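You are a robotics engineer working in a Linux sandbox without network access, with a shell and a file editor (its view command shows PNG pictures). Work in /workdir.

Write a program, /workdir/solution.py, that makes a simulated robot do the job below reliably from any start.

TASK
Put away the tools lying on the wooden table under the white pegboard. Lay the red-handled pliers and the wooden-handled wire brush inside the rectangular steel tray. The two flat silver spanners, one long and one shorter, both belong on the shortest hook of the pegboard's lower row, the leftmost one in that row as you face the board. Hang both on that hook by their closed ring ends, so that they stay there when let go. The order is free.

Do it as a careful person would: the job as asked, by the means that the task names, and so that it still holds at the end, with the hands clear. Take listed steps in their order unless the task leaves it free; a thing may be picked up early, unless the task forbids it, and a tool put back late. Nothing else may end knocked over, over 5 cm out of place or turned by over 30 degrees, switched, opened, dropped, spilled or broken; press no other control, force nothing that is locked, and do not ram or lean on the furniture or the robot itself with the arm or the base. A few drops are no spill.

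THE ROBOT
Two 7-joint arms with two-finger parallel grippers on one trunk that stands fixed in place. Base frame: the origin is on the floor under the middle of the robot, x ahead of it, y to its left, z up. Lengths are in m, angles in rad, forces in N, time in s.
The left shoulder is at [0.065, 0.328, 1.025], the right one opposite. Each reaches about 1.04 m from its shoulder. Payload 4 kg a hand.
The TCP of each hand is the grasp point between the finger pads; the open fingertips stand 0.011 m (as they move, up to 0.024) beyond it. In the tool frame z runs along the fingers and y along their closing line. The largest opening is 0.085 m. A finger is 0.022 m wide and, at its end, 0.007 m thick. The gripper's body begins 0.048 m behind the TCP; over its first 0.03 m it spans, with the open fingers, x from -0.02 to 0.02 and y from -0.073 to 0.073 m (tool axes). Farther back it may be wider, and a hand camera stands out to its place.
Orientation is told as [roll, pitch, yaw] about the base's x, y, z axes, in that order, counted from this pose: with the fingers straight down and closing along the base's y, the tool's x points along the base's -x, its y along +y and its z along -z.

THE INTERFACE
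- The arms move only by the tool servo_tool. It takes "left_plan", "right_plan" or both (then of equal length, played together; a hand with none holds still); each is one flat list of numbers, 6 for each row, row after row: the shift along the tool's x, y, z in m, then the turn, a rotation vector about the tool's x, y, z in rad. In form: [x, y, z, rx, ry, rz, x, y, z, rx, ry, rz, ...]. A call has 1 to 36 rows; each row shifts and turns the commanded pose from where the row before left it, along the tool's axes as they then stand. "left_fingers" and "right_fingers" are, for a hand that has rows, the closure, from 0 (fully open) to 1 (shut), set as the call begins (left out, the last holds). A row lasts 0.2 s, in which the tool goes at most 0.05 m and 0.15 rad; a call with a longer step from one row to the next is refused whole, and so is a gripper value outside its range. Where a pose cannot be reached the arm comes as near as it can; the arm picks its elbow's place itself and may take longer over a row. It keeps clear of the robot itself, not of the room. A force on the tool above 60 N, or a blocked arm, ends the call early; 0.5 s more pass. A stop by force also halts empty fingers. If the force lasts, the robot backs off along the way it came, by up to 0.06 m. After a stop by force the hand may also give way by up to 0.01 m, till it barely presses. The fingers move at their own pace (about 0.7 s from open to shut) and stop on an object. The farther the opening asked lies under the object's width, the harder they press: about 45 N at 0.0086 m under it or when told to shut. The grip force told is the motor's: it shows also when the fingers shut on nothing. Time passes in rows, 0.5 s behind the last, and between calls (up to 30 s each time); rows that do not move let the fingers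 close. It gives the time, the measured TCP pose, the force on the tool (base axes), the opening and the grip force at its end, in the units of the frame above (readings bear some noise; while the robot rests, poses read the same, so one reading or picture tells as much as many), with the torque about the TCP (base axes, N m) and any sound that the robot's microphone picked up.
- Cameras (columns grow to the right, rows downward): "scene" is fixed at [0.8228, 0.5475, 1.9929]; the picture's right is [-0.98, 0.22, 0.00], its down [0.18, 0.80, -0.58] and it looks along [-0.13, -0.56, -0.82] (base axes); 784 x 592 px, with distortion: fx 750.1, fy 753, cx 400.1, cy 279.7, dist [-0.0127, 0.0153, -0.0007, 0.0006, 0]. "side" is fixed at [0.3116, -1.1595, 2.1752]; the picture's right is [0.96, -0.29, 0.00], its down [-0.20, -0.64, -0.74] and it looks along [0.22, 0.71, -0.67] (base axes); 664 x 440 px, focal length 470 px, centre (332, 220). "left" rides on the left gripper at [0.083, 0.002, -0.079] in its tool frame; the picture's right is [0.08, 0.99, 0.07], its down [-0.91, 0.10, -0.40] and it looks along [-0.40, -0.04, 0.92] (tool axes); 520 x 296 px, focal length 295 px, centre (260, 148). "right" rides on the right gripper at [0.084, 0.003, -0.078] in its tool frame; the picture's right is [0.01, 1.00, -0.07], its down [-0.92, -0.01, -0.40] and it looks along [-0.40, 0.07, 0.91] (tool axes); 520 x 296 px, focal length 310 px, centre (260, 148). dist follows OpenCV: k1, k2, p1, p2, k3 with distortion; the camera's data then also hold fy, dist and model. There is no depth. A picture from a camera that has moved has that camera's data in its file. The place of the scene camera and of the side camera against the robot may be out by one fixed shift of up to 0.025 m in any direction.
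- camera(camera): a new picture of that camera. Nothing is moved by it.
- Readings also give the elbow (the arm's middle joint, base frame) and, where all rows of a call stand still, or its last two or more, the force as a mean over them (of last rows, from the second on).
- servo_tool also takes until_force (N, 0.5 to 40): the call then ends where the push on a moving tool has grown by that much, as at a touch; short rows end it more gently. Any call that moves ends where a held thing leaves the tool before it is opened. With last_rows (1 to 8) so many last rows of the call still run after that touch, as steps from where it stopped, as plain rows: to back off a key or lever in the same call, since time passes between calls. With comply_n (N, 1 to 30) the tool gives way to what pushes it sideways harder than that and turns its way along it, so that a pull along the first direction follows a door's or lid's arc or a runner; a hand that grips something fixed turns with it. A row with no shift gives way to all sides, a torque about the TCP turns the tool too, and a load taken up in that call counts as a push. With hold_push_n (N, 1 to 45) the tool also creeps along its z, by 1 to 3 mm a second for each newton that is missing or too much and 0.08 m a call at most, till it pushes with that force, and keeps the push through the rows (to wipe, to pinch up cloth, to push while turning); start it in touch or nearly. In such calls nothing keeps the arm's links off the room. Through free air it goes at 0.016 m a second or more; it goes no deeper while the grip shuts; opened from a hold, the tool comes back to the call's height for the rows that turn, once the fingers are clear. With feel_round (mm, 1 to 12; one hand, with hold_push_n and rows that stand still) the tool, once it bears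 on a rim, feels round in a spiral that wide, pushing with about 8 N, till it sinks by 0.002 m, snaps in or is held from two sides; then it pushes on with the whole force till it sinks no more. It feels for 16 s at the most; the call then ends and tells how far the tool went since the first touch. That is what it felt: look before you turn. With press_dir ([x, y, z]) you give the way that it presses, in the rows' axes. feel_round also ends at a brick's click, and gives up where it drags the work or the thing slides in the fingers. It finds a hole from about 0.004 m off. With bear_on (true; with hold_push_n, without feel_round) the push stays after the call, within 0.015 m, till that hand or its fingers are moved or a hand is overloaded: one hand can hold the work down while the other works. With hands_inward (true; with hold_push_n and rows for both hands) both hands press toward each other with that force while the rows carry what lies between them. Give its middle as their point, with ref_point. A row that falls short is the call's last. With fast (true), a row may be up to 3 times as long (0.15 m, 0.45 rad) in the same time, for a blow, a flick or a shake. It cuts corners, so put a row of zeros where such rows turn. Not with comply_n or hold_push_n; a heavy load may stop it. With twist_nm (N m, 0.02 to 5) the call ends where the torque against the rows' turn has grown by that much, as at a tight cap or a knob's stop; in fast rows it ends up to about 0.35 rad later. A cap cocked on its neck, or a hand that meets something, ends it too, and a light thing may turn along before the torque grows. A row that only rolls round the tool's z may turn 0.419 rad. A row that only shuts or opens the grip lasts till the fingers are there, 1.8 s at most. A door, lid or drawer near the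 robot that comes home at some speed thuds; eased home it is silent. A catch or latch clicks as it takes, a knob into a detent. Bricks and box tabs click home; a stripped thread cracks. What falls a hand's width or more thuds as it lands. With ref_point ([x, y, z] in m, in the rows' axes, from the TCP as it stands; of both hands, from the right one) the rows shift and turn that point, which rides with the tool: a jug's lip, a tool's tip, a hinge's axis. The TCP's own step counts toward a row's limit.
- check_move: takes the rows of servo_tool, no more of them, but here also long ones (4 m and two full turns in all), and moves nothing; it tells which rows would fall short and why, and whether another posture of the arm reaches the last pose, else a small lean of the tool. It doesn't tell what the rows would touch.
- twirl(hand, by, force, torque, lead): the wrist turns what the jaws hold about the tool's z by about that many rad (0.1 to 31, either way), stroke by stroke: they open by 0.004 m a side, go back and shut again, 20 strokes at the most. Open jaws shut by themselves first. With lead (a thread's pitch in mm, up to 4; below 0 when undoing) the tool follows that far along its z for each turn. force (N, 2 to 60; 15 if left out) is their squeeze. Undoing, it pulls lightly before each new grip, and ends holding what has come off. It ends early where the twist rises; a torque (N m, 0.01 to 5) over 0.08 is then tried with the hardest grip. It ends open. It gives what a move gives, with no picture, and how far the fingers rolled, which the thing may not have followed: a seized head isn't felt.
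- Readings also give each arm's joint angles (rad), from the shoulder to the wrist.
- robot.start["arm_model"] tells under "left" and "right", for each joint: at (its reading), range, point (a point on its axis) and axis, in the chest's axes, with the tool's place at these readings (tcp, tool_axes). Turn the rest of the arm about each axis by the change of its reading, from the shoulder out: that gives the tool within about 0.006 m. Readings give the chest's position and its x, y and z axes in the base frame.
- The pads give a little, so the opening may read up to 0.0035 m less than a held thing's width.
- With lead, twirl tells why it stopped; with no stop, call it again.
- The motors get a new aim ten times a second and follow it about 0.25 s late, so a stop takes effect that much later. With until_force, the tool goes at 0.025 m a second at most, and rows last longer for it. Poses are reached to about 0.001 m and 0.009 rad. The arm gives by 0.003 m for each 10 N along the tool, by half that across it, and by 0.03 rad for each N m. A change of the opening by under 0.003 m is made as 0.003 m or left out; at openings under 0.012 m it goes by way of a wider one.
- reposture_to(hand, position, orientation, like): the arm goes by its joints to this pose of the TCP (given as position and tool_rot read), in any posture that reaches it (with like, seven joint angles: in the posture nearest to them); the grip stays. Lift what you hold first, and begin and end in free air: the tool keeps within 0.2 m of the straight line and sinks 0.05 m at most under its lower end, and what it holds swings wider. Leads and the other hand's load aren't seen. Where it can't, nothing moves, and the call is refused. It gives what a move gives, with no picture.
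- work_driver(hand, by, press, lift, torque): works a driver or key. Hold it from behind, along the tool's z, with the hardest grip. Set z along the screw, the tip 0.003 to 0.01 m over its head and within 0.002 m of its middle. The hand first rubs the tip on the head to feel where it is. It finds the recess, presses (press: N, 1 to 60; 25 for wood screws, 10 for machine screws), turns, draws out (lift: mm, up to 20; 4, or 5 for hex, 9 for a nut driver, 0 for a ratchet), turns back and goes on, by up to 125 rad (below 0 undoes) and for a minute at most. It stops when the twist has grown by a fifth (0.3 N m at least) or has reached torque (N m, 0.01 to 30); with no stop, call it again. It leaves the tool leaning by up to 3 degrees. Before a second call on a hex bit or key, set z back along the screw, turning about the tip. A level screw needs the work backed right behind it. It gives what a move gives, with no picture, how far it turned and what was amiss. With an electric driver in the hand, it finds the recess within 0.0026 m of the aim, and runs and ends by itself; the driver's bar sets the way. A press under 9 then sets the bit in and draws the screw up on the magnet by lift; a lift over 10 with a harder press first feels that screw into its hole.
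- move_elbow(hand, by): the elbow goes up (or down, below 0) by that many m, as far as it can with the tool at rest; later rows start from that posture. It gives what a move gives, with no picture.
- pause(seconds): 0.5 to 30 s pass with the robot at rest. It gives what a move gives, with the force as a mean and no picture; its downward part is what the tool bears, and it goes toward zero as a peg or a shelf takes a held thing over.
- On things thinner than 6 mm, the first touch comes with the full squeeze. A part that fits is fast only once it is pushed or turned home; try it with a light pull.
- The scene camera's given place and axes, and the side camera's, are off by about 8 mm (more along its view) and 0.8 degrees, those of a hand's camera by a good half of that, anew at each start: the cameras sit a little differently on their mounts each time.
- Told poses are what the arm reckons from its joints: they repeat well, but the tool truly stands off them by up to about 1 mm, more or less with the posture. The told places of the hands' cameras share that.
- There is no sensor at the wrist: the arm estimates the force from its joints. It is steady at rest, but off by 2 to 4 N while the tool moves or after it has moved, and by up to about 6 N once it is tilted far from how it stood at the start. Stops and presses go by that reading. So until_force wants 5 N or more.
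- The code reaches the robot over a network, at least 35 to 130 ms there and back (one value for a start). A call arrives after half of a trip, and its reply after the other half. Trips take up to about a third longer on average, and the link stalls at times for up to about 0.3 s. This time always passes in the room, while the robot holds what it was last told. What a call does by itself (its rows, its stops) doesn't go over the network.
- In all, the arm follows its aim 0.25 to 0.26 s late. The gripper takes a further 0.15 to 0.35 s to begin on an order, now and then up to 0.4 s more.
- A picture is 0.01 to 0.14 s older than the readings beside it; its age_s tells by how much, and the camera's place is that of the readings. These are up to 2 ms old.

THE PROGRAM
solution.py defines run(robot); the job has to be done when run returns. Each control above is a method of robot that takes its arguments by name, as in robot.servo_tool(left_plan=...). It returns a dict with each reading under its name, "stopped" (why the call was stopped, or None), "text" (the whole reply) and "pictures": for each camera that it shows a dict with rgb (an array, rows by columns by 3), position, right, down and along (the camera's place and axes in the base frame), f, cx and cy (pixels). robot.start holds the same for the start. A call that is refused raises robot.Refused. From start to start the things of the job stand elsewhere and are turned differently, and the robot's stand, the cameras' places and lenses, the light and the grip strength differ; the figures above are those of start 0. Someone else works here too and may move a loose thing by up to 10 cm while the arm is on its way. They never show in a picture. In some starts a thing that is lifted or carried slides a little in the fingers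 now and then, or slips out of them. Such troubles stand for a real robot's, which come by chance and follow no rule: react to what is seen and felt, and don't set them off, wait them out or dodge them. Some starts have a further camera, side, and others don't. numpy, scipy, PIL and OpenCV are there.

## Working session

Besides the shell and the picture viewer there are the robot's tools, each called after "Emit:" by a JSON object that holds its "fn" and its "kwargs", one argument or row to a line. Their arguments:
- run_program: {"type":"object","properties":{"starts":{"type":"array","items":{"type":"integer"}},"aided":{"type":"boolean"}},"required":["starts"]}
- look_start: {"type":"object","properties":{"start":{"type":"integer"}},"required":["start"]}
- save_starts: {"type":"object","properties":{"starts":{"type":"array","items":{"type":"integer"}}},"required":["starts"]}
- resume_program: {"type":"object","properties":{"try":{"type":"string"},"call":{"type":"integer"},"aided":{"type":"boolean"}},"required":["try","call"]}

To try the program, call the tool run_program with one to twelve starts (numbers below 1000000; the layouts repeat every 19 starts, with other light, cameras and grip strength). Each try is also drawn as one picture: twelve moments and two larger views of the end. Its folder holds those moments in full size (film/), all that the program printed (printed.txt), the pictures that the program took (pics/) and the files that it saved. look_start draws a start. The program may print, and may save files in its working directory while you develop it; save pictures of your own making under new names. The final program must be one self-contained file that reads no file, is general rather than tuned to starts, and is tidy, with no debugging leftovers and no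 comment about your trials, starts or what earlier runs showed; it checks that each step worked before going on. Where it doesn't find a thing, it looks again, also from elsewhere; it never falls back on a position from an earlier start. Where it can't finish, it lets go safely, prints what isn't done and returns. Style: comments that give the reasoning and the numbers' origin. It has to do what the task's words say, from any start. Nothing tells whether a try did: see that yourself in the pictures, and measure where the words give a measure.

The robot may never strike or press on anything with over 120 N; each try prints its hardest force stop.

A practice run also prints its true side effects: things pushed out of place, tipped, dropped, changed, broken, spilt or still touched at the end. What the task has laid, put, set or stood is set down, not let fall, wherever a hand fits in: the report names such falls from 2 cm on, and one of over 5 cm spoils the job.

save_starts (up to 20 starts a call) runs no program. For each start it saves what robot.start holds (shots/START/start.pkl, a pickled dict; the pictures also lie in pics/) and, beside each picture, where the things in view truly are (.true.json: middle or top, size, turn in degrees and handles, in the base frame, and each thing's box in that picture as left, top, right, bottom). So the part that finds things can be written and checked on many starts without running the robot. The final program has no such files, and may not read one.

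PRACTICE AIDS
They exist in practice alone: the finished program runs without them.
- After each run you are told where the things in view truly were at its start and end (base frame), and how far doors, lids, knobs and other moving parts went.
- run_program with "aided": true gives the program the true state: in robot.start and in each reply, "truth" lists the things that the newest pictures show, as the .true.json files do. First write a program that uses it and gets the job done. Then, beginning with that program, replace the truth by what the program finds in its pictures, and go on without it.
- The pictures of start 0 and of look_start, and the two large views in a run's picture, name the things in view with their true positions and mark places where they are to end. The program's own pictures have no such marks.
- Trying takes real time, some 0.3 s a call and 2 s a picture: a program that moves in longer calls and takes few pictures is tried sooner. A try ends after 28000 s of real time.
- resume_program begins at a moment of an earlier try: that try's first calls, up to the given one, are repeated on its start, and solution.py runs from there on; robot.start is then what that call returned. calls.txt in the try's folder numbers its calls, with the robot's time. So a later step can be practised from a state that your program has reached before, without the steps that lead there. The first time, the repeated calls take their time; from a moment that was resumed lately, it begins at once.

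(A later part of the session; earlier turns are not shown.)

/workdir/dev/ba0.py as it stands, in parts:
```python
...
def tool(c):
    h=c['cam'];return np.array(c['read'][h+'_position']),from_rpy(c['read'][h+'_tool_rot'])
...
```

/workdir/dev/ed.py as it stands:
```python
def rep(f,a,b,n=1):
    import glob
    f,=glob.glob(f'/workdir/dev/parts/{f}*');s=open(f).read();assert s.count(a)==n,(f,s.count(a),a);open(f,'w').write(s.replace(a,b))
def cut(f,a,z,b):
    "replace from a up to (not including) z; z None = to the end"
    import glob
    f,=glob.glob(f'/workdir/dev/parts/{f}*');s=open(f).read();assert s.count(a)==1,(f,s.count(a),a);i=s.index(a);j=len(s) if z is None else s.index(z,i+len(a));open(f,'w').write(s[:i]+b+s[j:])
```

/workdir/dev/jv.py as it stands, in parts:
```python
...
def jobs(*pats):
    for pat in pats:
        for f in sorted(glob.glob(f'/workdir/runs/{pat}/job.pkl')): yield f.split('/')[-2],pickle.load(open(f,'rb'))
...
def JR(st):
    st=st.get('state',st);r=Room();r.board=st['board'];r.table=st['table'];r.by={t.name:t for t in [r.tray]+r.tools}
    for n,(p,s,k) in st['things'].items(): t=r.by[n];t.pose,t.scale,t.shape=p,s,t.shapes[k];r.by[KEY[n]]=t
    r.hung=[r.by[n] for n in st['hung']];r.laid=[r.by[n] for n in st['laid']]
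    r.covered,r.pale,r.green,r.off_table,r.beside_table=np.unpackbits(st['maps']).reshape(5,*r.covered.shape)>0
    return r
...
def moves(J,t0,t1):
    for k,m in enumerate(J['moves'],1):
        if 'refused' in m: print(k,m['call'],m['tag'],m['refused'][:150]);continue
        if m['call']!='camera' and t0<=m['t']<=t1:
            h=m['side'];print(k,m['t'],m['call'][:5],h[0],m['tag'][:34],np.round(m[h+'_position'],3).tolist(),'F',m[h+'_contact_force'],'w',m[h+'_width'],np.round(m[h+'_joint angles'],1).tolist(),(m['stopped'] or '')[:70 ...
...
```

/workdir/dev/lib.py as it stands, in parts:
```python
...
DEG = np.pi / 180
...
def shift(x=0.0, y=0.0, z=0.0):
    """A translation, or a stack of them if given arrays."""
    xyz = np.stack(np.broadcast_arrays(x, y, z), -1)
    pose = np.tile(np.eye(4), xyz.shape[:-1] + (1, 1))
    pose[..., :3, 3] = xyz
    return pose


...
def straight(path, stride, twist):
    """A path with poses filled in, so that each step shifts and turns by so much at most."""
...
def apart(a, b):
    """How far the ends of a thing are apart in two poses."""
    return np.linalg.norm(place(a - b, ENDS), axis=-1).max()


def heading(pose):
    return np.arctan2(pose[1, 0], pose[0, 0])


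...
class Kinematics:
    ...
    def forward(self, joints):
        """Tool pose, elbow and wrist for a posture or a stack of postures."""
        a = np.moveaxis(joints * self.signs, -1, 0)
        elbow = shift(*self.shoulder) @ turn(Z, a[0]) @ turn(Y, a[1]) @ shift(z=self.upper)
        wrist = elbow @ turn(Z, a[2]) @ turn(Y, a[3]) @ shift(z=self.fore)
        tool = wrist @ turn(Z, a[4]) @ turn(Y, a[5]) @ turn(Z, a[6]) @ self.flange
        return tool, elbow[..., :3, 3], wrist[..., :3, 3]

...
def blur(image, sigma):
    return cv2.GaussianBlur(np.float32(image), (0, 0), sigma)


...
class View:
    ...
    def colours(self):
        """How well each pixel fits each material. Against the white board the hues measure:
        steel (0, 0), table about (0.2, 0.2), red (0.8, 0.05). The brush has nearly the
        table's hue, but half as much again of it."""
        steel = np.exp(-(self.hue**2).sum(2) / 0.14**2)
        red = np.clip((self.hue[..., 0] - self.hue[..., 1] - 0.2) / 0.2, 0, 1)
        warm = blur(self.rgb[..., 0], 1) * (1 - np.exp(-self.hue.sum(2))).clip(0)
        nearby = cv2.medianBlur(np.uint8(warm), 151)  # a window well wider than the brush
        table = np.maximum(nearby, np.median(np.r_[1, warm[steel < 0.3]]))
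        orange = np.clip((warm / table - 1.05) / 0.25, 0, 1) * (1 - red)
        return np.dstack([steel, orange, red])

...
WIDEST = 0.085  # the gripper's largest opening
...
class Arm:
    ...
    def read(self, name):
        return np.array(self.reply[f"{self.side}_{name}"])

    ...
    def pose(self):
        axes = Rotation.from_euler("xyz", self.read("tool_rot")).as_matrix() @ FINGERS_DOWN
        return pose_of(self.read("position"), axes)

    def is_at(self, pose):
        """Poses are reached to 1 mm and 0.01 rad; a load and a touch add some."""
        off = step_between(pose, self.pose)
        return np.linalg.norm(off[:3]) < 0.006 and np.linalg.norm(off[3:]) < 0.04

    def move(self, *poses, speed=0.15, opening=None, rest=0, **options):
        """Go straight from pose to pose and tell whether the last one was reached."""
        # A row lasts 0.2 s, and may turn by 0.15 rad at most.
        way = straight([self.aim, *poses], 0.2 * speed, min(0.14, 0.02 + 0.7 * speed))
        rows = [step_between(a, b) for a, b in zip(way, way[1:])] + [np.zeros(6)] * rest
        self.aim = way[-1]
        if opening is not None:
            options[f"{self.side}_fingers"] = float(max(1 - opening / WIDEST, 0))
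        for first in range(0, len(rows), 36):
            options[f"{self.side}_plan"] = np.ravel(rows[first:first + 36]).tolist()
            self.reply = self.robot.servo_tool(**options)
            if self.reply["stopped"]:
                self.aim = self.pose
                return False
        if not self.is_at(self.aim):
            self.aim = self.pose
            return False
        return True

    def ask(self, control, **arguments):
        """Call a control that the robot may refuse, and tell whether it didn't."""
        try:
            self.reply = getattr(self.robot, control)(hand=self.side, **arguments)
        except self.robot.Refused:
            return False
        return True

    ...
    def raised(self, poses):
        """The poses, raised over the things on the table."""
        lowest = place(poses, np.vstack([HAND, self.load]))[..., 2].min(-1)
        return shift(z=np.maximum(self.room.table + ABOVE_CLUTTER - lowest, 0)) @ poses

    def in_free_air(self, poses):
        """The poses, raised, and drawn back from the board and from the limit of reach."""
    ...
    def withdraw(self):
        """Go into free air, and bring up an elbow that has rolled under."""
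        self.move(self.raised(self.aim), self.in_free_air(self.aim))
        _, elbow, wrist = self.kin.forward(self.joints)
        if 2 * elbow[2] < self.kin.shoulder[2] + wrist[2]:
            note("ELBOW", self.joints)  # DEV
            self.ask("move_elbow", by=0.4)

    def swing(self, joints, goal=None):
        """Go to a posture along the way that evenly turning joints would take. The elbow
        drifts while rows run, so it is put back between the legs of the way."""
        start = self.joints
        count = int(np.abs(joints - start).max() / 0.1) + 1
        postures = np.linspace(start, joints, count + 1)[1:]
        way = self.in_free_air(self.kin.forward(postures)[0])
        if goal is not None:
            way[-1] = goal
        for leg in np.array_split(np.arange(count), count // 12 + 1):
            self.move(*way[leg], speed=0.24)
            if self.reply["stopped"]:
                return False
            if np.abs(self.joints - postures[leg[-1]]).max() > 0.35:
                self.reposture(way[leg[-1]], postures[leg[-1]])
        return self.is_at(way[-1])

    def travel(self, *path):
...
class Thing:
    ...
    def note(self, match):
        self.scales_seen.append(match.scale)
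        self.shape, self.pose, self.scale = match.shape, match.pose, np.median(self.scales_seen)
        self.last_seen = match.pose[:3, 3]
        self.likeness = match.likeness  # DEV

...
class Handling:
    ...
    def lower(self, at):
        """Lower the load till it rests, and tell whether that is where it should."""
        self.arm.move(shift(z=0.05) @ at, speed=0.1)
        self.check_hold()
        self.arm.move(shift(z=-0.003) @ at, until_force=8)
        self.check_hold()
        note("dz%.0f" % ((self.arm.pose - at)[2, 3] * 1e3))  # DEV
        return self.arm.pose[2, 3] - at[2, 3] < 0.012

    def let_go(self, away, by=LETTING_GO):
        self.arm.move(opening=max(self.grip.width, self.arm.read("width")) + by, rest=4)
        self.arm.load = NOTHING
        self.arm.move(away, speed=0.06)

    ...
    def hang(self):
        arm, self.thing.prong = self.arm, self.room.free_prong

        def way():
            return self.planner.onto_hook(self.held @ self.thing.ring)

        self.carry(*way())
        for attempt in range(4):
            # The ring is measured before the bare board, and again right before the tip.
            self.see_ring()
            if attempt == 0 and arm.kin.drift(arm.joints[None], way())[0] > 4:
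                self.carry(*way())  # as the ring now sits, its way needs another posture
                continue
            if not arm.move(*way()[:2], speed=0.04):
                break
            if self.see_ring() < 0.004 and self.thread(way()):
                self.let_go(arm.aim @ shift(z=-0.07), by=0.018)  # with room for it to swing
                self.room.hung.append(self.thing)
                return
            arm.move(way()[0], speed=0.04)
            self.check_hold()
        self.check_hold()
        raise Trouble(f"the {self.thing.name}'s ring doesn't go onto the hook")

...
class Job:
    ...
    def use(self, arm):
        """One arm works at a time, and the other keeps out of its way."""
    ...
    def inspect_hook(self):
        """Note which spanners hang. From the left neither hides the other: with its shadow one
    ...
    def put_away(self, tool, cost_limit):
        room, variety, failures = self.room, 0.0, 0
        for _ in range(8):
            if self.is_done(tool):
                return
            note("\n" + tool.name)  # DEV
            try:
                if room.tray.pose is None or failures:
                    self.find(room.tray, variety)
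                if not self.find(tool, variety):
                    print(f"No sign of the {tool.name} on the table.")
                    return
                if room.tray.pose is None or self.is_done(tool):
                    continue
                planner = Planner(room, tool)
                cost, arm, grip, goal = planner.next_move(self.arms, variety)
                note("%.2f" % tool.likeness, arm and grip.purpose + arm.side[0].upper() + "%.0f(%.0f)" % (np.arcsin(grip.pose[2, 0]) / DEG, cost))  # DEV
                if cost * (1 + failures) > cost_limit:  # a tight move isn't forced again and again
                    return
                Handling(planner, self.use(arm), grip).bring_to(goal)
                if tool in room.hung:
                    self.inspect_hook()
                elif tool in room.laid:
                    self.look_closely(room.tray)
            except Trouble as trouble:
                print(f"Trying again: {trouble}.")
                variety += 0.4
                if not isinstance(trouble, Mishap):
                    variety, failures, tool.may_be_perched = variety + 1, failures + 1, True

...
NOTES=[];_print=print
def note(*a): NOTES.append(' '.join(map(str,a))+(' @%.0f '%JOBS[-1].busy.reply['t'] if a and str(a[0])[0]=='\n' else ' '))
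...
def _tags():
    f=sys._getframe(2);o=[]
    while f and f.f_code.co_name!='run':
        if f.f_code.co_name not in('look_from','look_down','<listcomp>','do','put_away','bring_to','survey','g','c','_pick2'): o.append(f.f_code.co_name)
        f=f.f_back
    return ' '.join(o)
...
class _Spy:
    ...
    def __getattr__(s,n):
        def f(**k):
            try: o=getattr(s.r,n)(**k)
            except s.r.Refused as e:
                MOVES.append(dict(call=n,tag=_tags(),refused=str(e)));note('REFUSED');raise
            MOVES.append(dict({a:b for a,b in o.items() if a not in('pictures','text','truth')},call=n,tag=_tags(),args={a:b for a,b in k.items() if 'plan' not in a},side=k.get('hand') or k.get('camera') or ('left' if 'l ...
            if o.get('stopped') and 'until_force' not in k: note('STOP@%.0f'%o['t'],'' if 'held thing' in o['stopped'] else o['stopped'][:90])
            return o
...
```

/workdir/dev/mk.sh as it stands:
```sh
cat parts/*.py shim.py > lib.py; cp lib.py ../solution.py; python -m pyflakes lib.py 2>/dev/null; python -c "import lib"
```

```bash
cd /workdir/dev; python - <<'E'
from jv import *
for n,J in jobs('031_*','032_*','030_*'):
    for m in J['moves']:
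        if 'forearm' in (m.get('stopped') or ''): print(n,JR(J['end']).board[:3,3],heading(JR(J['end']).board)/DEG);moves(J,m['t']-16,m['t']+8)
E
```

```text
030_start22 [1.04 0.31 1.41] 4.4341081691088835
102 reposture_to reposture swing travel carry lay it found no way there; nothing moved
104 reposture_to reposture swing travel carry lay it found no way there; nothing moved
106 reposture_to reposture swing travel carry lay it found no way there; nothing moved
110 reposture_to reposture swing travel put_back it found no way there; nothing moved
149 reposture_to reposture swing travel carry lay it found no way there; nothing moved
151 reposture_to reposture swing travel carry lay it found no way there; nothing moved
407 reposture_to reposture swing travel carry hang it found no way there; nothing moved
412 925.2 servo l move thread hang [0.971, 0.291, 1.304] F [-2.0, 1.2, -0.8] w 0.0223 [0.2, 1.8, 2.9, 0.7, -3.0, -0.2, 0.2]  
413 927.6 servo l move thread hang [0.972, 0.292, 1.297] F [-0.3, 2.9, 0.8] w 0.0223 [0.2, 1.8, 2.7, 0.7, -2.6, -0.3, -0.0] stopped in row 9 (left hand): the force on the tool changed by as much 
414 929.6 servo l move let_go hang [0.971, 0.29, 1.297] F [-0.7, 2.4, 2.1] w 0.0412 [0.2, 1.8, 2.7, 0.7, -2.6, -0.3, -0.0]  
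415 931.4 servo l move let_go hang [0.92, 0.288, 1.25] F [0.5, 1.1, 2.3] w 0.0412 [0.3, 2.0, 2.8, 1.1, -2.5, -0.1, -0.2]  
416 932.2 servo l move [0.92, 0.288, 1.25] F [0.6, 0.9, 2.0] w 0.0412 [0.3, 2.0, 2.8, 1.1, -2.5, -0.1, -0.2]  
417 933.5 servo l move withdraw [0.854, 0.285, 1.252] F [1.0, 2.1, -0.5] w 0.0412 [0.2, 2.1, 3.0, 1.4, -2.5, 0.1, -0.3] stopped in row 3 (left hand): the arm was blocked (forearm on somethin 
418 move_elbow withdraw 0.5 is not a number from -0.4 to 0.4
```

```bash
cd /workdir/dev; cp -r parts parts_032; python - <<'E'
from ed import *
rep('25','''        table's hue, but half as much again of it."""''','''        table's hue, but about half as much again of it, and is mostly a little lighter."""''')
cut('25','        warm = blur(','        nearby =','''        lightness = np.sqrt(255 * blur(self.rgb[..., 0], 1))  # a root, as its head end is darker
        warm = lightness * (1 - np.exp(-self.hue @ [1.4, 0.6])).clip(0)
''')
rep('25','(warm / table - 1.05) / 0.25','(warm / table - 1.04) / 0.15')
cut('30','''            if self.reply["stopped"]:
                self.aim = self.pose''','    def ask(','''            if self.reply["stopped"]:
                # A touch that was asked for leaves the commanded pose on the way, undeflected.
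                self.aim = here = self.pose
                if "row's line" in self.reply["stopped"]:
                    self.aim = min(straight(way, 0.0005, 0.005), key=lambda on: apart(on, here))
                return False
        if not self.is_at(self.aim):
            self.reply = self.robot.pause(seconds=0.7)  # the arm may still be settling
        if not self.is_at(self.aim):
            self.aim = self.pose
            return False
        return True

''')
cut('30','''        self.move(self.raised(self.aim), self.in_free_air(self.aim))''','            note("ELBOW"','''        _, elbow, wrist = self.kin.forward(self.joints)
        is_under = 2 * elbow[2] < self.kin.shoulder[2] + wrist[2]
        rise = shift(z=0.15 * is_under)  # drawing back alone would lower it onto the table
        self.move(self.raised(self.aim), self.in_free_air(rise @ self.aim))
        if is_under:
''')
rep('30','        return self.is_at(way[-1])\n','        return self.is_at(way[-1]) or self.move(way[-1])\n')
rep('80','        return self.arm.pose[2, 3] - at[2, 3] < 0.012','''        # It may have slid down in the fingers; on the pliers it would be 18 mm too high.
        return self.arm.pose[2, 3] - at[2, 3] < 0.017''')
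rep('90','"%.2f" % tool.likeness, arm','"%.2f" % getattr(tool, "likeness", 0), arm')
s=open('shim.py').read().replace("call=n,tag=_tags(),args=","call=n,aim=getattr(JOBS[-1].busy,'aim',None),tag=_tags(),args=");open('shim.py','w').write(s)
E
sh mk.sh; sh fin.sh; sed -n 50,125p parts/30_arm.py; sed -n 240,247p ../runs/031_start120/calls.txt | cut -c1-150
python - <<'E'
from jv import *
J=job('031_start120');r=JR(J['end'])
open('../solution.py','w').write(open('lib.py').read()+f'''
def run(robot):
    job=Job(robot);job.room.board=np.array({r.board.tolist()});job.room.table={float(r.table)};arm=job.use(job.arms[0])
    print(arm.joints);arm.withdraw();arm.move(opening=WIDEST,rest=1);arm.reply=robot.pause(seconds=0.7);print(arm.pose[:3,3],arm.reply['stopped'],arm.read('width'),arm.joints);job.inspect_hook()
    for m in MOVES: print(m['call'],m['tag'][:20],m.get('left_position'),m.get('left_elbow'),m.get('left_joint angles'),m.get('stopped'))
    print(NOTES)
''')
E
```

```text
unused {'_'} undefined set()
2000 lines; long: [] blank: 0
        off = step_between(pose, self.pose)
        return np.linalg.norm(off[:3]) < 0.006 and np.linalg.norm(off[3:]) < 0.04

    def move(self, *poses, speed=0.15, opening=None, rest=0, **options):
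        """Go straight from pose to pose and tell whether the last one was reached."""
        # A row lasts 0.2 s, and may turn by 0.15 rad at most.
        way = straight([self.aim, *poses], 0.2 * speed, min(0.14, 0.02 + 0.7 * speed))
        rows = [step_between(a, b) for a, b in zip(way, way[1:])] + [np.zeros(6)] * rest
        self.aim = way[-1]
        if opening is not None:
            options[f"{self.side}_fingers"] = float(max(1 - opening / WIDEST, 0))
        for first in range(0, len(rows), 36):
            options[f"{self.side}_plan"] = np.ravel(rows[first:first + 36]).tolist()
            self.reply = self.robot.servo_tool(**options)
            if self.reply["stopped"]:
                # A touch that was asked for leaves the commanded pose on the way, undeflected.
                self.aim = here = self.pose
                if "row's line" in self.reply["stopped"]:
                    self.aim = min(straight(way, 0.0005, 0.005), key=lambda on: apart(on, here))
                return False
        if not self.is_at(self.aim):
            self.reply = self.robot.pause(seconds=0.7)  # the arm may still be settling
        if not self.is_at(self.aim):
            self.aim = self.pose
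            return False
        return True

    def ask(self, control, **arguments):
        """Call a control that the robot may refuse, and tell whether it didn't."""
        try:
            self.reply = getattr(self.robot, control)(hand=self.side, **arguments)
        except self.robot.Refused:
            return False
        return True

    def reposture(self, pose, joints):
        with warnings.catch_warnings():  # at gimbal lock any of the equal answers will do
            warnings.simplefilter("ignore")
            angles = Rotation.from_matrix(pose[:3, :3] @ FINGERS_DOWN).as_euler("xyz")
        if self.ask("reposture_to", position=pose[:3, 3].tolist(), orientation=angles.tolist(),
                    like=joints.tolist()):
            self.aim = pose if self.is_at(pose) else self.pose

    def raised(self, poses):
        """The poses, raised over the things on the table."""
        lowest = place(poses, np.vstack([HAND, self.load]))[..., 2].min(-1)
        return shift(z=np.maximum(self.room.table + ABOVE_CLUTTER - lowest, 0)) @ poses

    def in_free_air(self, poses):
        """The poses, raised, and drawn back from the board and from the limit of reach."""
        board = self.room.board
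        if board is None:
            return poses
        nearest = within(board, place(poses, np.vstack([HAND, self.load])))[..., 0].max(-1)
        back = np.multiply.outer(-board[:3, 0], np.maximum(nearest + OFF_BOARD, 0))
        poses = shift(*back) @ self.raised(poses)
        too_far = np.maximum(0.02 - self.kin.spare_reach(poses), 0)
        x, y, _ = -too_far * unit(self.kin.to_wrist(poses)).T
        return shift(x, y) @ poses

    def withdraw(self):
        """Go into free air, and bring up an elbow that has rolled under."""
        _, elbow, wrist = self.kin.forward(self.joints)
        is_under = 2 * elbow[2] < self.kin.shoulder[2] + wrist[2]
        rise = shift(z=0.15 * is_under)  # drawing back alone would lower it onto the table
        self.move(self.raised(self.aim), self.in_free_air(rise @ self.aim))
        if is_under:
            note("ELBOW", self.joints)  # DEV
            self.ask("move_elbow", by=0.4)

    def swing(self, joints, goal=None):
        """Go to a posture along the way that evenly turning joints would take. The elbow
        drifts while rows run, so it is put back between the legs of the way."""
        start = self.joints
        count = int(np.abs(joints - start).max() / 0.1) + 1
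        postures = np.linspace(start, joints, count + 1)[1:]
240 511.1 s servo_tool
241 513.5 s servo_tool
242 515.2 s servo_tool
243 517.2 s servo_tool
244 517.9 s servo_tool
245 518.9 s servo_tool
246 519.7 s move_elbow
247 521.3 s servo_tool
```

Emit:
{"fn": "resume_program", "kwargs": {
  "try": "031_start120",
  "call": 243
}}

```text
start 120: the program crashed; ended at 517 s after 0 calls; force stops 0; side effects: intake form is still touched; picture: runs/033_start120/film.png
truly, at the start (base frame, m): pliers middle [0.362, 0.512, 0.766], turned -54.0 degrees; sample tray middle [0.794, 0.184, 0.781], turned -169.0 degrees; wire brush middle [0.56, 0.623, 0.779], turned -51.0 degrees; spanner middle [0.467, 0.54, 0.764], turned 131.0 degrees; bottom left pegboard hook top [0.6, 1.011, 1.42], turned -47.0 degrees; spanner middle [0.536, 0.565, 0.763], turned 129.0 degrees
truly, at the end (base frame, m): pliers middle [0.834, 0.164, 0.77], turned -162.0 degrees; sample tray middle [0.794, 0.184, 0.781], turned -169.0 degrees; wire brush middle [0.783, 0.231, 0.783], turned -153.0 degrees; spanner middle [0.6, 1.024, 1.295], turned -122.0 degrees; bottom left pegboard hook top [0.6, 1.011, 1.42], turned -47.0 degrees; spanner middle [0.604, 0.997, 1.319], turned -114.0 degrees; paint brush middle [0.732, 0.891, 1.519], turned -137.0 degrees
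Traceback (most recent call last):
  File "solution.py", line 2071, in run
    job=Job(robot);job.room.board=np.array([[0.7317285069593118, -0.6815962089852732, 0.0, 0.625367741740298], [0.6815962089852732, 0.731728506959312, 0.0, 1.0328550635809972], [0.0, 0.0, 1.0, 1.4162099672289767], [0.0, 0.0, 0.0, 1.0]]);job.room.table=0.7581991504113588;arm=job.use(job.arms[0])
  File "solution.py", line 2061, in _job
    def _job(s,robot): _ji(s,_Spy(robot));JOBS.append(s)
                       ~~~^^^^^^^^^^^^^^^
  File "solution.py", line 1760, in __init__
    self.arms = [Arm(robot, side, self.room) for side in ("left", "right")]
                 ~~~^^^^^^^^^^^^^^^^^^^^^^^^
  File "solution.py", line 396, in __init__
    picture = robot.start["pictures"][side]
              ~~~~~~~~~~~~~~~~~~~~~~~^^^^^^
KeyError: 'left'
```

```bash
cd /workdir/dev; python - <<'E'
from ed import *
rep('80','''                self.let_go(arm.aim @ shift(z=-0.07), by=0.018)  # with room for it to swing
''','''                back = shift(*-0.06 * self.room.board[:3, 0])
                self.let_go(back @ arm.aim, by=0.018)  # with room for it to swing
''')
E
sh mk.sh; sh fin.sh
python - <<'E'
from jv import *
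J=job('031_start120');r=JR(J['end']);am={h:{k:np.asarray(v).tolist() for k,v in J['start']['arm_model'][h].items()} for h in('left','right')}
open('../solution.py','w').write(open('lib.py').read()+f'''
def run(robot):
    robot.start['pictures']={{h:robot.camera(camera=h)['pictures'][h] for h in('left','right')}};robot.start['arm_model']={am}
    job=Job(robot);job.room.board=np.array({r.board.tolist()});job.room.table={float(r.table)};arm=job.use(job.arms[0])
    print(arm.joints);arm.move(shift(*-0.06*job.room.board[:3,0])@arm.aim,speed=.06);arm.withdraw();arm.move(opening=WIDEST,rest=1);arm.reply=robot.pause(seconds=0.7);print(arm.pose[:3,3],arm.reply['stopped'],arm.read('width'),arm.joints);job.inspect_hook()
    for m in MOVES: print(m['call'],m['tag'][:20],m.get('left_position'),m.get('left_elbow'),m.get('left_joint angles'),m.get('stopped'))
    print(NOTES)
''')
E
```

```text
unused {'_'} undefined set()
2001 lines; long: [] blank: 0
```

Emit:
{"fn": "resume_program", "kwargs": {
  "try": "031_start120",
  "call": 242
}}

```text
start 120: the program ran to its end; ended at 542 s after 15 calls; force stops 0; side effects: none; picture: runs/034_start120/film.png
truly, at the start (base frame, m): pliers middle [0.362, 0.512, 0.766], turned -54.0 degrees; sample tray middle [0.794, 0.184, 0.781], turned -169.0 degrees; wire brush middle [0.56, 0.623, 0.779], turned -51.0 degrees; spanner middle [0.467, 0.54, 0.764], turned 131.0 degrees; bottom left pegboard hook top [0.6, 1.011, 1.42], turned -47.0 degrees; spanner middle [0.536, 0.565, 0.763], turned 129.0 degrees
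truly, at the end (base frame, m): pliers middle [0.834, 0.164, 0.77], turned -162.0 degrees; sample tray middle [0.794, 0.184, 0.781], turned -169.0 degrees; wire brush middle [0.783, 0.231, 0.783], turned -153.0 degrees; spanner middle [0.6, 1.024, 1.295], turned -122.0 degrees; bottom left pegboard hook top [0.6, 1.011, 1.42], turned -47.0 degrees; spanner middle [0.604, 0.997, 1.319], turned -114.0 degrees; paint brush middle [0.732, 0.891, 1.519], turned -137.0 degrees
[-0.922  1.946 -3.061  1.199  2.85   0.079  0.112]
[0.4848 0.8801 1.4619] None 0.0852 [-0.974  1.765 -3.063  1.585  3.021  0.642 -0.129]
servo_tool move [0.5412, 0.9337, 1.3112] [0.27, 0.6429, 0.8371] [-0.934, 2.033, -3.079, 1.464, 2.964, 0.258, -0.003] None
servo_tool move withdraw [0.4846, 0.88, 1.4623] [0.277, 0.682, 0.945] [-0.976, 1.763, -3.063, 1.585, 3.021, 0.644, -0.131] None
move_elbow ask withdraw [0.4848, 0.88, 1.4621] [0.277, 0.682, 0.945] [-0.974, 1.765, -3.063, 1.585, 3.021, 0.642, -0.129] None
servo_tool move [0.4848, 0.8801, 1.4619] [0.2771, 0.6821, 0.944] [-0.974, 1.765, -3.063, 1.585, 3.021, 0.642, -0.129] None
servo_tool move withdraw travel [0.4851, 0.8794, 1.6122] [0.2299, 0.707, 1.104] [-1.103, 1.386, -2.848, 1.23, 3.03, 0.618, -0.422] None
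move_elbow ask withdraw travel  [0.4856, 0.8783, 1.6122] [0.2091, 0.714, 1.111] [-1.157, 1.37, -2.759, 1.229, 3.053, 0.606, -0.555] None
servo_tool move swing travel in [0.7363, 0.4549, 1.3971] [0.171, 0.67, 1.2471] [-1.22, 1.03, -1.742, 1.431, 2.199, -0.086, -0.534] None
servo_tool move swing travel in [0.6791, 0.5801, 1.1776] [0.075, 0.676, 1.2639] [-1.497, 0.981, -1.36, 1.641, 2.114, -0.302, -0.981] None
reposture_to ask reposture swing  [0.6798, 0.5799, 1.178] [0.119, 0.589, 1.3509] [-1.319, 0.695, -0.838, 1.644, 1.614, -0.71, -0.745] None
servo_tool move swing travel in [0.3666, 0.8691, 1.3116] [-0.032, 0.502, 1.3979] [-2.023, 0.492, -0.812, 1.862, 1.002, -1.012, -0.59] None
reposture_to ask reposture swing  [0.3669, 0.8686, 1.3117] [0.074, 0.4781, 1.4179] [-1.443, 0.361, 0.007, 1.88, 0.923, -1.3, -0.82] None
camera look inspect_hook None None None None
['ELBOW [-0.976  1.763 -3.063  1.585  3.021  0.644 -0.131] ', 'ELBOW [-1.103  1.386 -2.848  1.23   3.03   0.618 -0.422] ', 'hung 61/50 ']
```

```bash
cd /workdir/dev; sh mk.sh; cp -r parts parts_035
```

```text
(no output)
```

Emit:
{"fn": "run_program", "kwargs": {
  "starts": [131,133,134,135,136,137,138,139,140,141,142,143]
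}}

```text
start 131: the program ran to its end; ended at 560 s after 254 calls; force stops 0; side effects: none; picture: runs/035_start131/film.png
truly, at the start (base frame, m): pliers middle [0.506, 0.036, 0.778], turned 59.0 degrees; sample tray middle [0.63, -0.367, 0.792], turned -72.0 degrees; wire brush middle [0.758, 0.1, 0.79], turned 102.0 degrees; spanner middle [0.593, 0.176, 0.776], turned 98.0 degrees; bottom left pegboard hook top [0.992, 0.466, 1.432], turned -83.0 degrees; spanner middle [0.671, 0.143, 0.774], turned 86.0 degrees; intake form middle [0.55, 0.425, 0.77], its own corners [[0.433, 0.478, 0.77], [0.461, 0.332, 0.77], [0.667, 0.372, 0.77], [0.639, 0.517, 0.77]], 100% lying open
truly, at the end (base frame, m): pliers middle [0.617, -0.412, 0.781], turned 108.0 degrees; sample tray middle [0.63, -0.367, 0.792], turned -72.0 degrees; wire brush middle [0.677, -0.347, 0.794], turned 122.0 degrees; spanner middle [1.002, 0.477, 1.306], turned -160.0 degrees; bottom left pegboard hook top [0.992, 0.466, 1.432], turned -83.0 degrees; spanner middle [0.986, 0.453, 1.33], turned -163.0 degrees; paint brush middle [1.028, 0.291, 1.53], turned -173.0 degrees
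0 <All four tools are put away.>

start 133: the program ran to its end; ended at 569 s after 266 calls; force stops 0; side effects: none; picture: runs/035_start133/film.png
truly, at the start (base frame, m): pliers middle [0.437, -0.12, 0.769], turned 107.0 degrees; sample tray middle [0.558, -0.471, 0.783], turned 99.0 degrees; wire brush middle [0.699, 0.032, 0.781], turned -120.0 degrees; spanner middle [0.513, 0.017, 0.767], turned 108.0 degrees; bottom left pegboard hook top [1.025, 0.258, 1.423], turned -91.0 degrees; spanner middle [0.707, -0.185, 0.765], turned 23.0 degrees; intake form middle [0.582, 0.281, 0.761], its own corners [[0.473, 0.351, 0.761], [0.48, 0.203, 0.761], [0.69, 0.212, 0.761], [0.683, 0.36, 0.761]], 100% lying open
truly, at the end (base frame, m): pliers middle [0.522, -0.513, 0.772], turned -72.0 degrees; sample tray middle [0.558, -0.471, 0.783], turned 99.0 degrees; wire brush middle [0.604, -0.459, 0.785], turned 114.0 degrees; spanner middle [1.036, 0.268, 1.297], turned -169.0 degrees; bottom left pegboard hook top [1.025, 0.258, 1.423], turned -91.0 degrees; spanner middle [1.019, 0.246, 1.321], turned -167.0 degrees; paint brush middle [1.035, 0.08, 1.521], turned 178.0 degrees
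0 <All four tools are put away.>

start 134: the program ran to its end; ended at 637 s after 301 calls; force stops 0; side effects: none; picture: runs/035_start134/film.png
truly, at the start (base frame, m): pliers middle [0.703, -0.184, 0.773], turned 26.0 degrees; sample tray middle [0.928, -0.356, 0.788], turned 78.0 degrees; wire brush middle [0.791, 0.027, 0.785], turned 129.0 degrees; spanner middle [0.563, -0.033, 0.771], turned -60.0 degrees; bottom left pegboard hook top [0.783, 0.508, 1.427], turned -51.0 degrees; spanner middle [0.699, 0.002, 0.77], turned 126.0 degrees; intake form middle [0.429, 0.24, 0.766], its own corners [[0.302, 0.223, 0.766], [0.403, 0.114, 0.766], [0.557, 0.257, 0.766], [0.456, 0.365, 0.766]], 100% lying open
truly, at the end (base frame, m): pliers middle [0.931, -0.313, 0.777], turned 33.0 degrees; sample tray middle [0.928, -0.356, 0.788], turned 78.0 degrees; wire brush middle [0.947, -0.372, 0.789], turned -132.0 degrees; spanner middle [0.784, 0.522, 1.301], turned -126.0 degrees; bottom left pegboard hook top [0.783, 0.508, 1.427], turned -51.0 degrees; spanner middle [0.783, 0.494, 1.326], turned -123.0 degrees; paint brush middle [0.905, 0.379, 1.525], turned -141.0 degrees
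0 <All four tools are put away.>

start 135: the program ran to its end; ended at 545 s after 273 calls; force stops 0; side effects: none; picture: runs/035_start135/film.png
truly, at the start (base frame, m): pliers middle [0.495, 0.306, 0.759], turned -34.0 degrees; sample tray middle [0.896, 0.041, 0.774], turned -88.0 degrees; wire brush middle [0.808, 0.286, 0.772], turned -124.0 degrees; spanner middle [0.432, 0.499, 0.757], turned -119.0 degrees; bottom left pegboard hook top [0.646, 0.905, 1.414], turned -43.0 degrees; spanner middle [0.649, 0.393, 0.756], turned -53.0 degrees
truly, at the end (base frame, m): pliers middle [0.867, 0.045, 0.763], turned 130.0 degrees; sample tray middle [0.896, 0.041, 0.774], turned -88.0 degrees; wire brush middle [0.929, 0.052, 0.776], turned 114.0 degrees; spanner middle [0.647, 0.921, 1.287], turned -121.0 degrees; bottom left pegboard hook top [0.646, 0.905, 1.414], turned -43.0 degrees; spanner middle [0.651, 0.894, 1.311], turned -123.0 degrees; paint brush middle [0.786, 0.794, 1.512], turned -134.0 degrees
0 <All four tools are put away.>

start 136: the program ran to its end; ended at 596 s after 278 calls; force stops 0; side effects: none; picture: runs/035_start136/film.png
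truly, at the start (base frame, m): pliers middle [0.473, 0.026, 0.762], turned -63.0 degrees; sample tray middle [0.68, -0.464, 0.777], turned -119.0 degrees; wire brush middle [0.763, -0.06, 0.775], turned 91.0 degrees; spanner middle [0.602, 0.02, 0.76], turned 94.0 degrees; bottom left pegboard hook top [1.006, 0.306, 1.417], turned -85.0 degrees; spanner middle [0.679, 0.033, 0.759], turned -79.0 degrees; intake form middle [0.563, 0.282, 0.755], its own corners [[0.448, 0.339, 0.755], [0.47, 0.193, 0.755], [0.678, 0.224, 0.755], [0.656, 0.371, 0.755]], 100% lying open
truly, at the end (base frame, m): pliers middle [0.625, -0.471, 0.766], turned -118.0 degrees; sample tray middle [0.68, -0.464, 0.777], turned -119.0 degrees; wire brush middle [0.72, -0.49, 0.779], turned -104.0 degrees; spanner middle [1.016, 0.316, 1.291], turned -157.0 degrees; bottom left pegboard hook top [1.006, 0.306, 1.417], turned -85.0 degrees; spanner middle [1.0, 0.293, 1.315], turned -160.0 degrees; paint brush middle [1.035, 0.13, 1.515], turned -175.0 degrees
0 <All four tools are put away.>

start 137: the program ran to its end; ended at 1184 s after 437 calls; force stops 0; side effects: none; picture: runs/035_start137/film.png
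truly, at the start (base frame, m): pliers middle [0.669, -0.172, 0.766], turned 45.0 degrees; sample tray middle [0.854, -0.349, 0.781], turned -118.0 degrees; wire brush middle [0.787, 0.081, 0.778], turned 140.0 degrees; spanner middle [0.602, 0.026, 0.764], turned 119.0 degrees; bottom left pegboard hook top [0.766, 0.553, 1.42], turned -50.0 degrees; spanner middle [0.719, 0.039, 0.763], turned 144.0 degrees; intake form middle [0.417, 0.279, 0.759], its own corners [[0.29, 0.26, 0.759], [0.392, 0.153, 0.758], [0.544, 0.298, 0.758], [0.442, 0.405, 0.758]], 100% lying open
truly, at the end (base frame, m): pliers middle [0.831, -0.329, 0.77], turned 47.0 degrees; sample tray middle [0.854, -0.349, 0.781], turned -118.0 degrees; wire brush middle [0.888, -0.372, 0.782], turned -133.0 degrees; spanner middle [0.768, 0.568, 1.294], turned -127.0 degrees; bottom left pegboard hook top [0.766, 0.553, 1.42], turned -50.0 degrees; spanner middle [0.768, 0.539, 1.318], turned -127.0 degrees; paint brush middle [0.89, 0.425, 1.518], turned -140.0 degrees
1 <Not put away: wire brush.>

start 138: the program ran to its end; ended at 873 s after 397 calls; force stops 0; side effects: none; picture: runs/035_start138/film.png
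truly, at the start (base frame, m): pliers middle [0.68, 0.048, 0.765], turned -63.0 degrees; sample tray middle [0.931, -0.13, 0.78], turned -175.0 degrees; wire brush middle [0.795, 0.234, 0.778], turned -41.0 degrees; spanner middle [0.59, 0.291, 0.763], turned -137.0 degrees; bottom left pegboard hook top [0.752, 0.723, 1.42], turned -47.0 degrees; spanner middle [0.706, 0.168, 0.762], turned -62.0 degrees; intake form middle [0.42, 0.428, 0.758], its own corners [[0.295, 0.402, 0.758], [0.403, 0.301, 0.758], [0.546, 0.455, 0.758], [0.437, 0.556, 0.758]], 100% lying open
truly, at the end (base frame, m): pliers middle [0.893, -0.094, 0.769], turned 20.0 degrees; sample tray middle [0.931, -0.13, 0.78], turned -175.0 degrees; wire brush middle [0.933, -0.179, 0.782], turned 178.0 degrees; spanner middle [0.752, 0.737, 1.294], turned -122.0 degrees; bottom left pegboard hook top [0.752, 0.723, 1.42], turned -47.0 degrees; spanner middle [0.755, 0.709, 1.318], turned -120.0 degrees; paint brush middle [0.884, 0.603, 1.518], turned -137.0 degrees
2 <All four tools are put away.>

start 139: the program ran to its end; ended at 496 s after 225 calls; force stops 0; side effects: none; picture: runs/035_start139/film.png
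truly, at the start (base frame, m): pliers middle [0.362, 0.512, 0.766], turned -54.0 degrees; sample tray middle [0.794, 0.184, 0.781], turned -169.0 degrees; wire brush middle [0.56, 0.623, 0.779], turned -51.0 degrees; spanner middle [0.467, 0.54, 0.764], turned 131.0 degrees; bottom left pegboard hook top [0.6, 1.011, 1.42], turned -47.0 degrees; spanner middle [0.536, 0.565, 0.763], turned 129.0 degrees
truly, at the end (base frame, m): pliers middle [0.77, 0.15, 0.77], turned 176.0 degrees; sample tray middle [0.794, 0.184, 0.781], turned -169.0 degrees; wire brush middle [0.79, 0.233, 0.783], turned -4.0 degrees; spanner middle [0.6, 1.025, 1.294], turned -126.0 degrees; bottom left pegboard hook top [0.6, 1.011, 1.42], turned -47.0 degrees; spanner middle [0.603, 0.997, 1.319], turned -123.0 degrees; paint brush middle [0.732, 0.891, 1.519], turned -137.0 degrees
0 <All four tools are put away.>

start 140: the program ran to its end; ended at 587 s after 274 calls; force stops 0; side effects: none; picture: runs/035_start140/film.png
truly, at the start (base frame, m): pliers middle [0.518, -0.191, 0.776], turned 32.0 degrees; sample tray middle [0.589, -0.538, 0.79], turned -86.0 degrees; wire brush middle [0.74, -0.083, 0.788], turned 65.0 degrees; spanner middle [0.5, 0.001, 0.774], turned -88.0 degrees; bottom left pegboard hook top [1.02, 0.274, 1.43], turned -87.0 degrees; spanner middle [0.624, -0.032, 0.773], turned 109.0 degrees; intake form middle [0.577, 0.259, 0.768], its own corners [[0.463, 0.319, 0.769], [0.482, 0.173, 0.768], [0.69, 0.199, 0.768], [0.671, 0.346, 0.768]], 100% lying open
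truly, at the end (base frame, m): pliers middle [0.545, -0.504, 0.78], turned -71.0 degrees; sample tray middle [0.589, -0.538, 0.79], turned -86.0 degrees; wire brush middle [0.638, -0.537, 0.792], turned -102.0 degrees; spanner middle [1.029, 0.284, 1.304], turned -162.0 degrees; bottom left pegboard hook top [1.02, 0.274, 1.43], turned -87.0 degrees; spanner middle [1.013, 0.261, 1.328], turned -162.0 degrees; paint brush middle [1.045, 0.097, 1.528], turned -177.0 degrees
0 <All four tools are put away.>

start 141: the program ran to its end; ended at 448 s after 220 calls; force stops 0; side effects: none; picture: runs/035_start141/film.png
truly, at the start (base frame, m): pliers middle [0.557, 0.242, 0.768], turned 137.0 degrees; sample tray middle [0.858, 0.071, 0.783], turned -52.0 degrees; wire brush middle [0.594, 0.53, 0.781], turned -30.0 degrees; spanner middle [0.51, 0.393, 0.766], turned 125.0 degrees; bottom left pegboard hook top [0.626, 0.919, 1.423], turned -45.0 degrees; spanner middle [0.577, 0.412, 0.765], turned 121.0 degrees
truly, at the end (base frame, m): pliers middle [0.828, 0.059, 0.772], turned -21.0 degrees; sample tray middle [0.858, 0.071, 0.783], turned -52.0 degrees; wire brush middle [0.899, 0.101, 0.785], turned -37.0 degrees; spanner middle [0.625, 0.932, 1.297], turned -124.0 degrees; bottom left pegboard hook top [0.626, 0.919, 1.423], turned -45.0 degrees; spanner middle [0.629, 0.904, 1.321], turned -117.0 degrees; paint brush middle [0.762, 0.804, 1.521], turned -135.0 degrees
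0 <All four tools are put away.>

start 142: the program ran to its end; ended at 592 s after 278 calls; force stops 0; side effects: none; picture: runs/035_start142/film.png
truly, at the start (base frame, m): pliers middle [0.543, -0.107, 0.775], turned -98.0 degrees; sample tray middle [0.685, -0.336, 0.79], turned -104.0 degrees; wire brush middle [0.751, -0.039, 0.788], turned 84.0 degrees; spanner middle [0.517, 0.159, 0.773], turned -88.0 degrees; bottom left pegboard hook top [0.994, 0.436, 1.43], turned -83.0 degrees; spanner middle [0.658, 0.038, 0.772], turned 103.0 degrees; intake form middle [0.552, 0.395, 0.768], its own corners [[0.435, 0.447, 0.768], [0.463, 0.302, 0.768], [0.669, 0.342, 0.768], [0.641, 0.487, 0.768]], 100% lying open
truly, at the end (base frame, m): pliers middle [0.654, -0.285, 0.779], turned -105.0 degrees; sample tray middle [0.685, -0.336, 0.79], turned -104.0 degrees; wire brush middle [0.736, -0.342, 0.792], turned 60.0 degrees; spanner middle [1.003, 0.447, 1.304], turned -156.0 degrees; bottom left pegboard hook top [0.994, 0.436, 1.43], turned -83.0 degrees; spanner middle [0.988, 0.423, 1.328], turned -159.0 degrees; paint brush middle [1.03, 0.261, 1.528], turned -173.0 degrees
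1 <All four tools are put away.>

start 143: the program ran to its end; ended at 549 s after 257 calls; force stops 0; side effects: none; picture: runs/035_start143/film.png
truly, at the start (base frame, m): pliers middle [0.62, -0.108, 0.77], turned 112.0 degrees; sample tray middle [0.928, -0.269, 0.785], turned 129.0 degrees; wire brush middle [0.76, 0.112, 0.782], turned 119.0 degrees; spanner middle [0.594, 0.057, 0.768], turned 127.0 degrees; bottom left pegboard hook top [0.78, 0.579, 1.424], turned -52.0 degrees; spanner middle [0.659, 0.09, 0.767], turned 112.0 degrees; intake form middle [0.424, 0.314, 0.763], its own corners [[0.296, 0.299, 0.763], [0.395, 0.189, 0.763], [0.551, 0.33, 0.763], [0.452, 0.44, 0.763]], 100% lying open
truly, at the end (base frame, m): pliers middle [0.941, -0.315, 0.774], turned 167.0 degrees; sample tray middle [0.928, -0.269, 0.785], turned 129.0 degrees; wire brush middle [0.95, -0.243, 0.786], turned 151.0 degrees; spanner middle [0.782, 0.593, 1.298], turned -130.0 degrees; bottom left pegboard hook top [0.78, 0.579, 1.424], turned -52.0 degrees; spanner middle [0.782, 0.564, 1.322], turned -120.0 degrees; paint brush middle [0.901, 0.448, 1.522], turned -142.0 degrees
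0 <All four tools are put away.>
```

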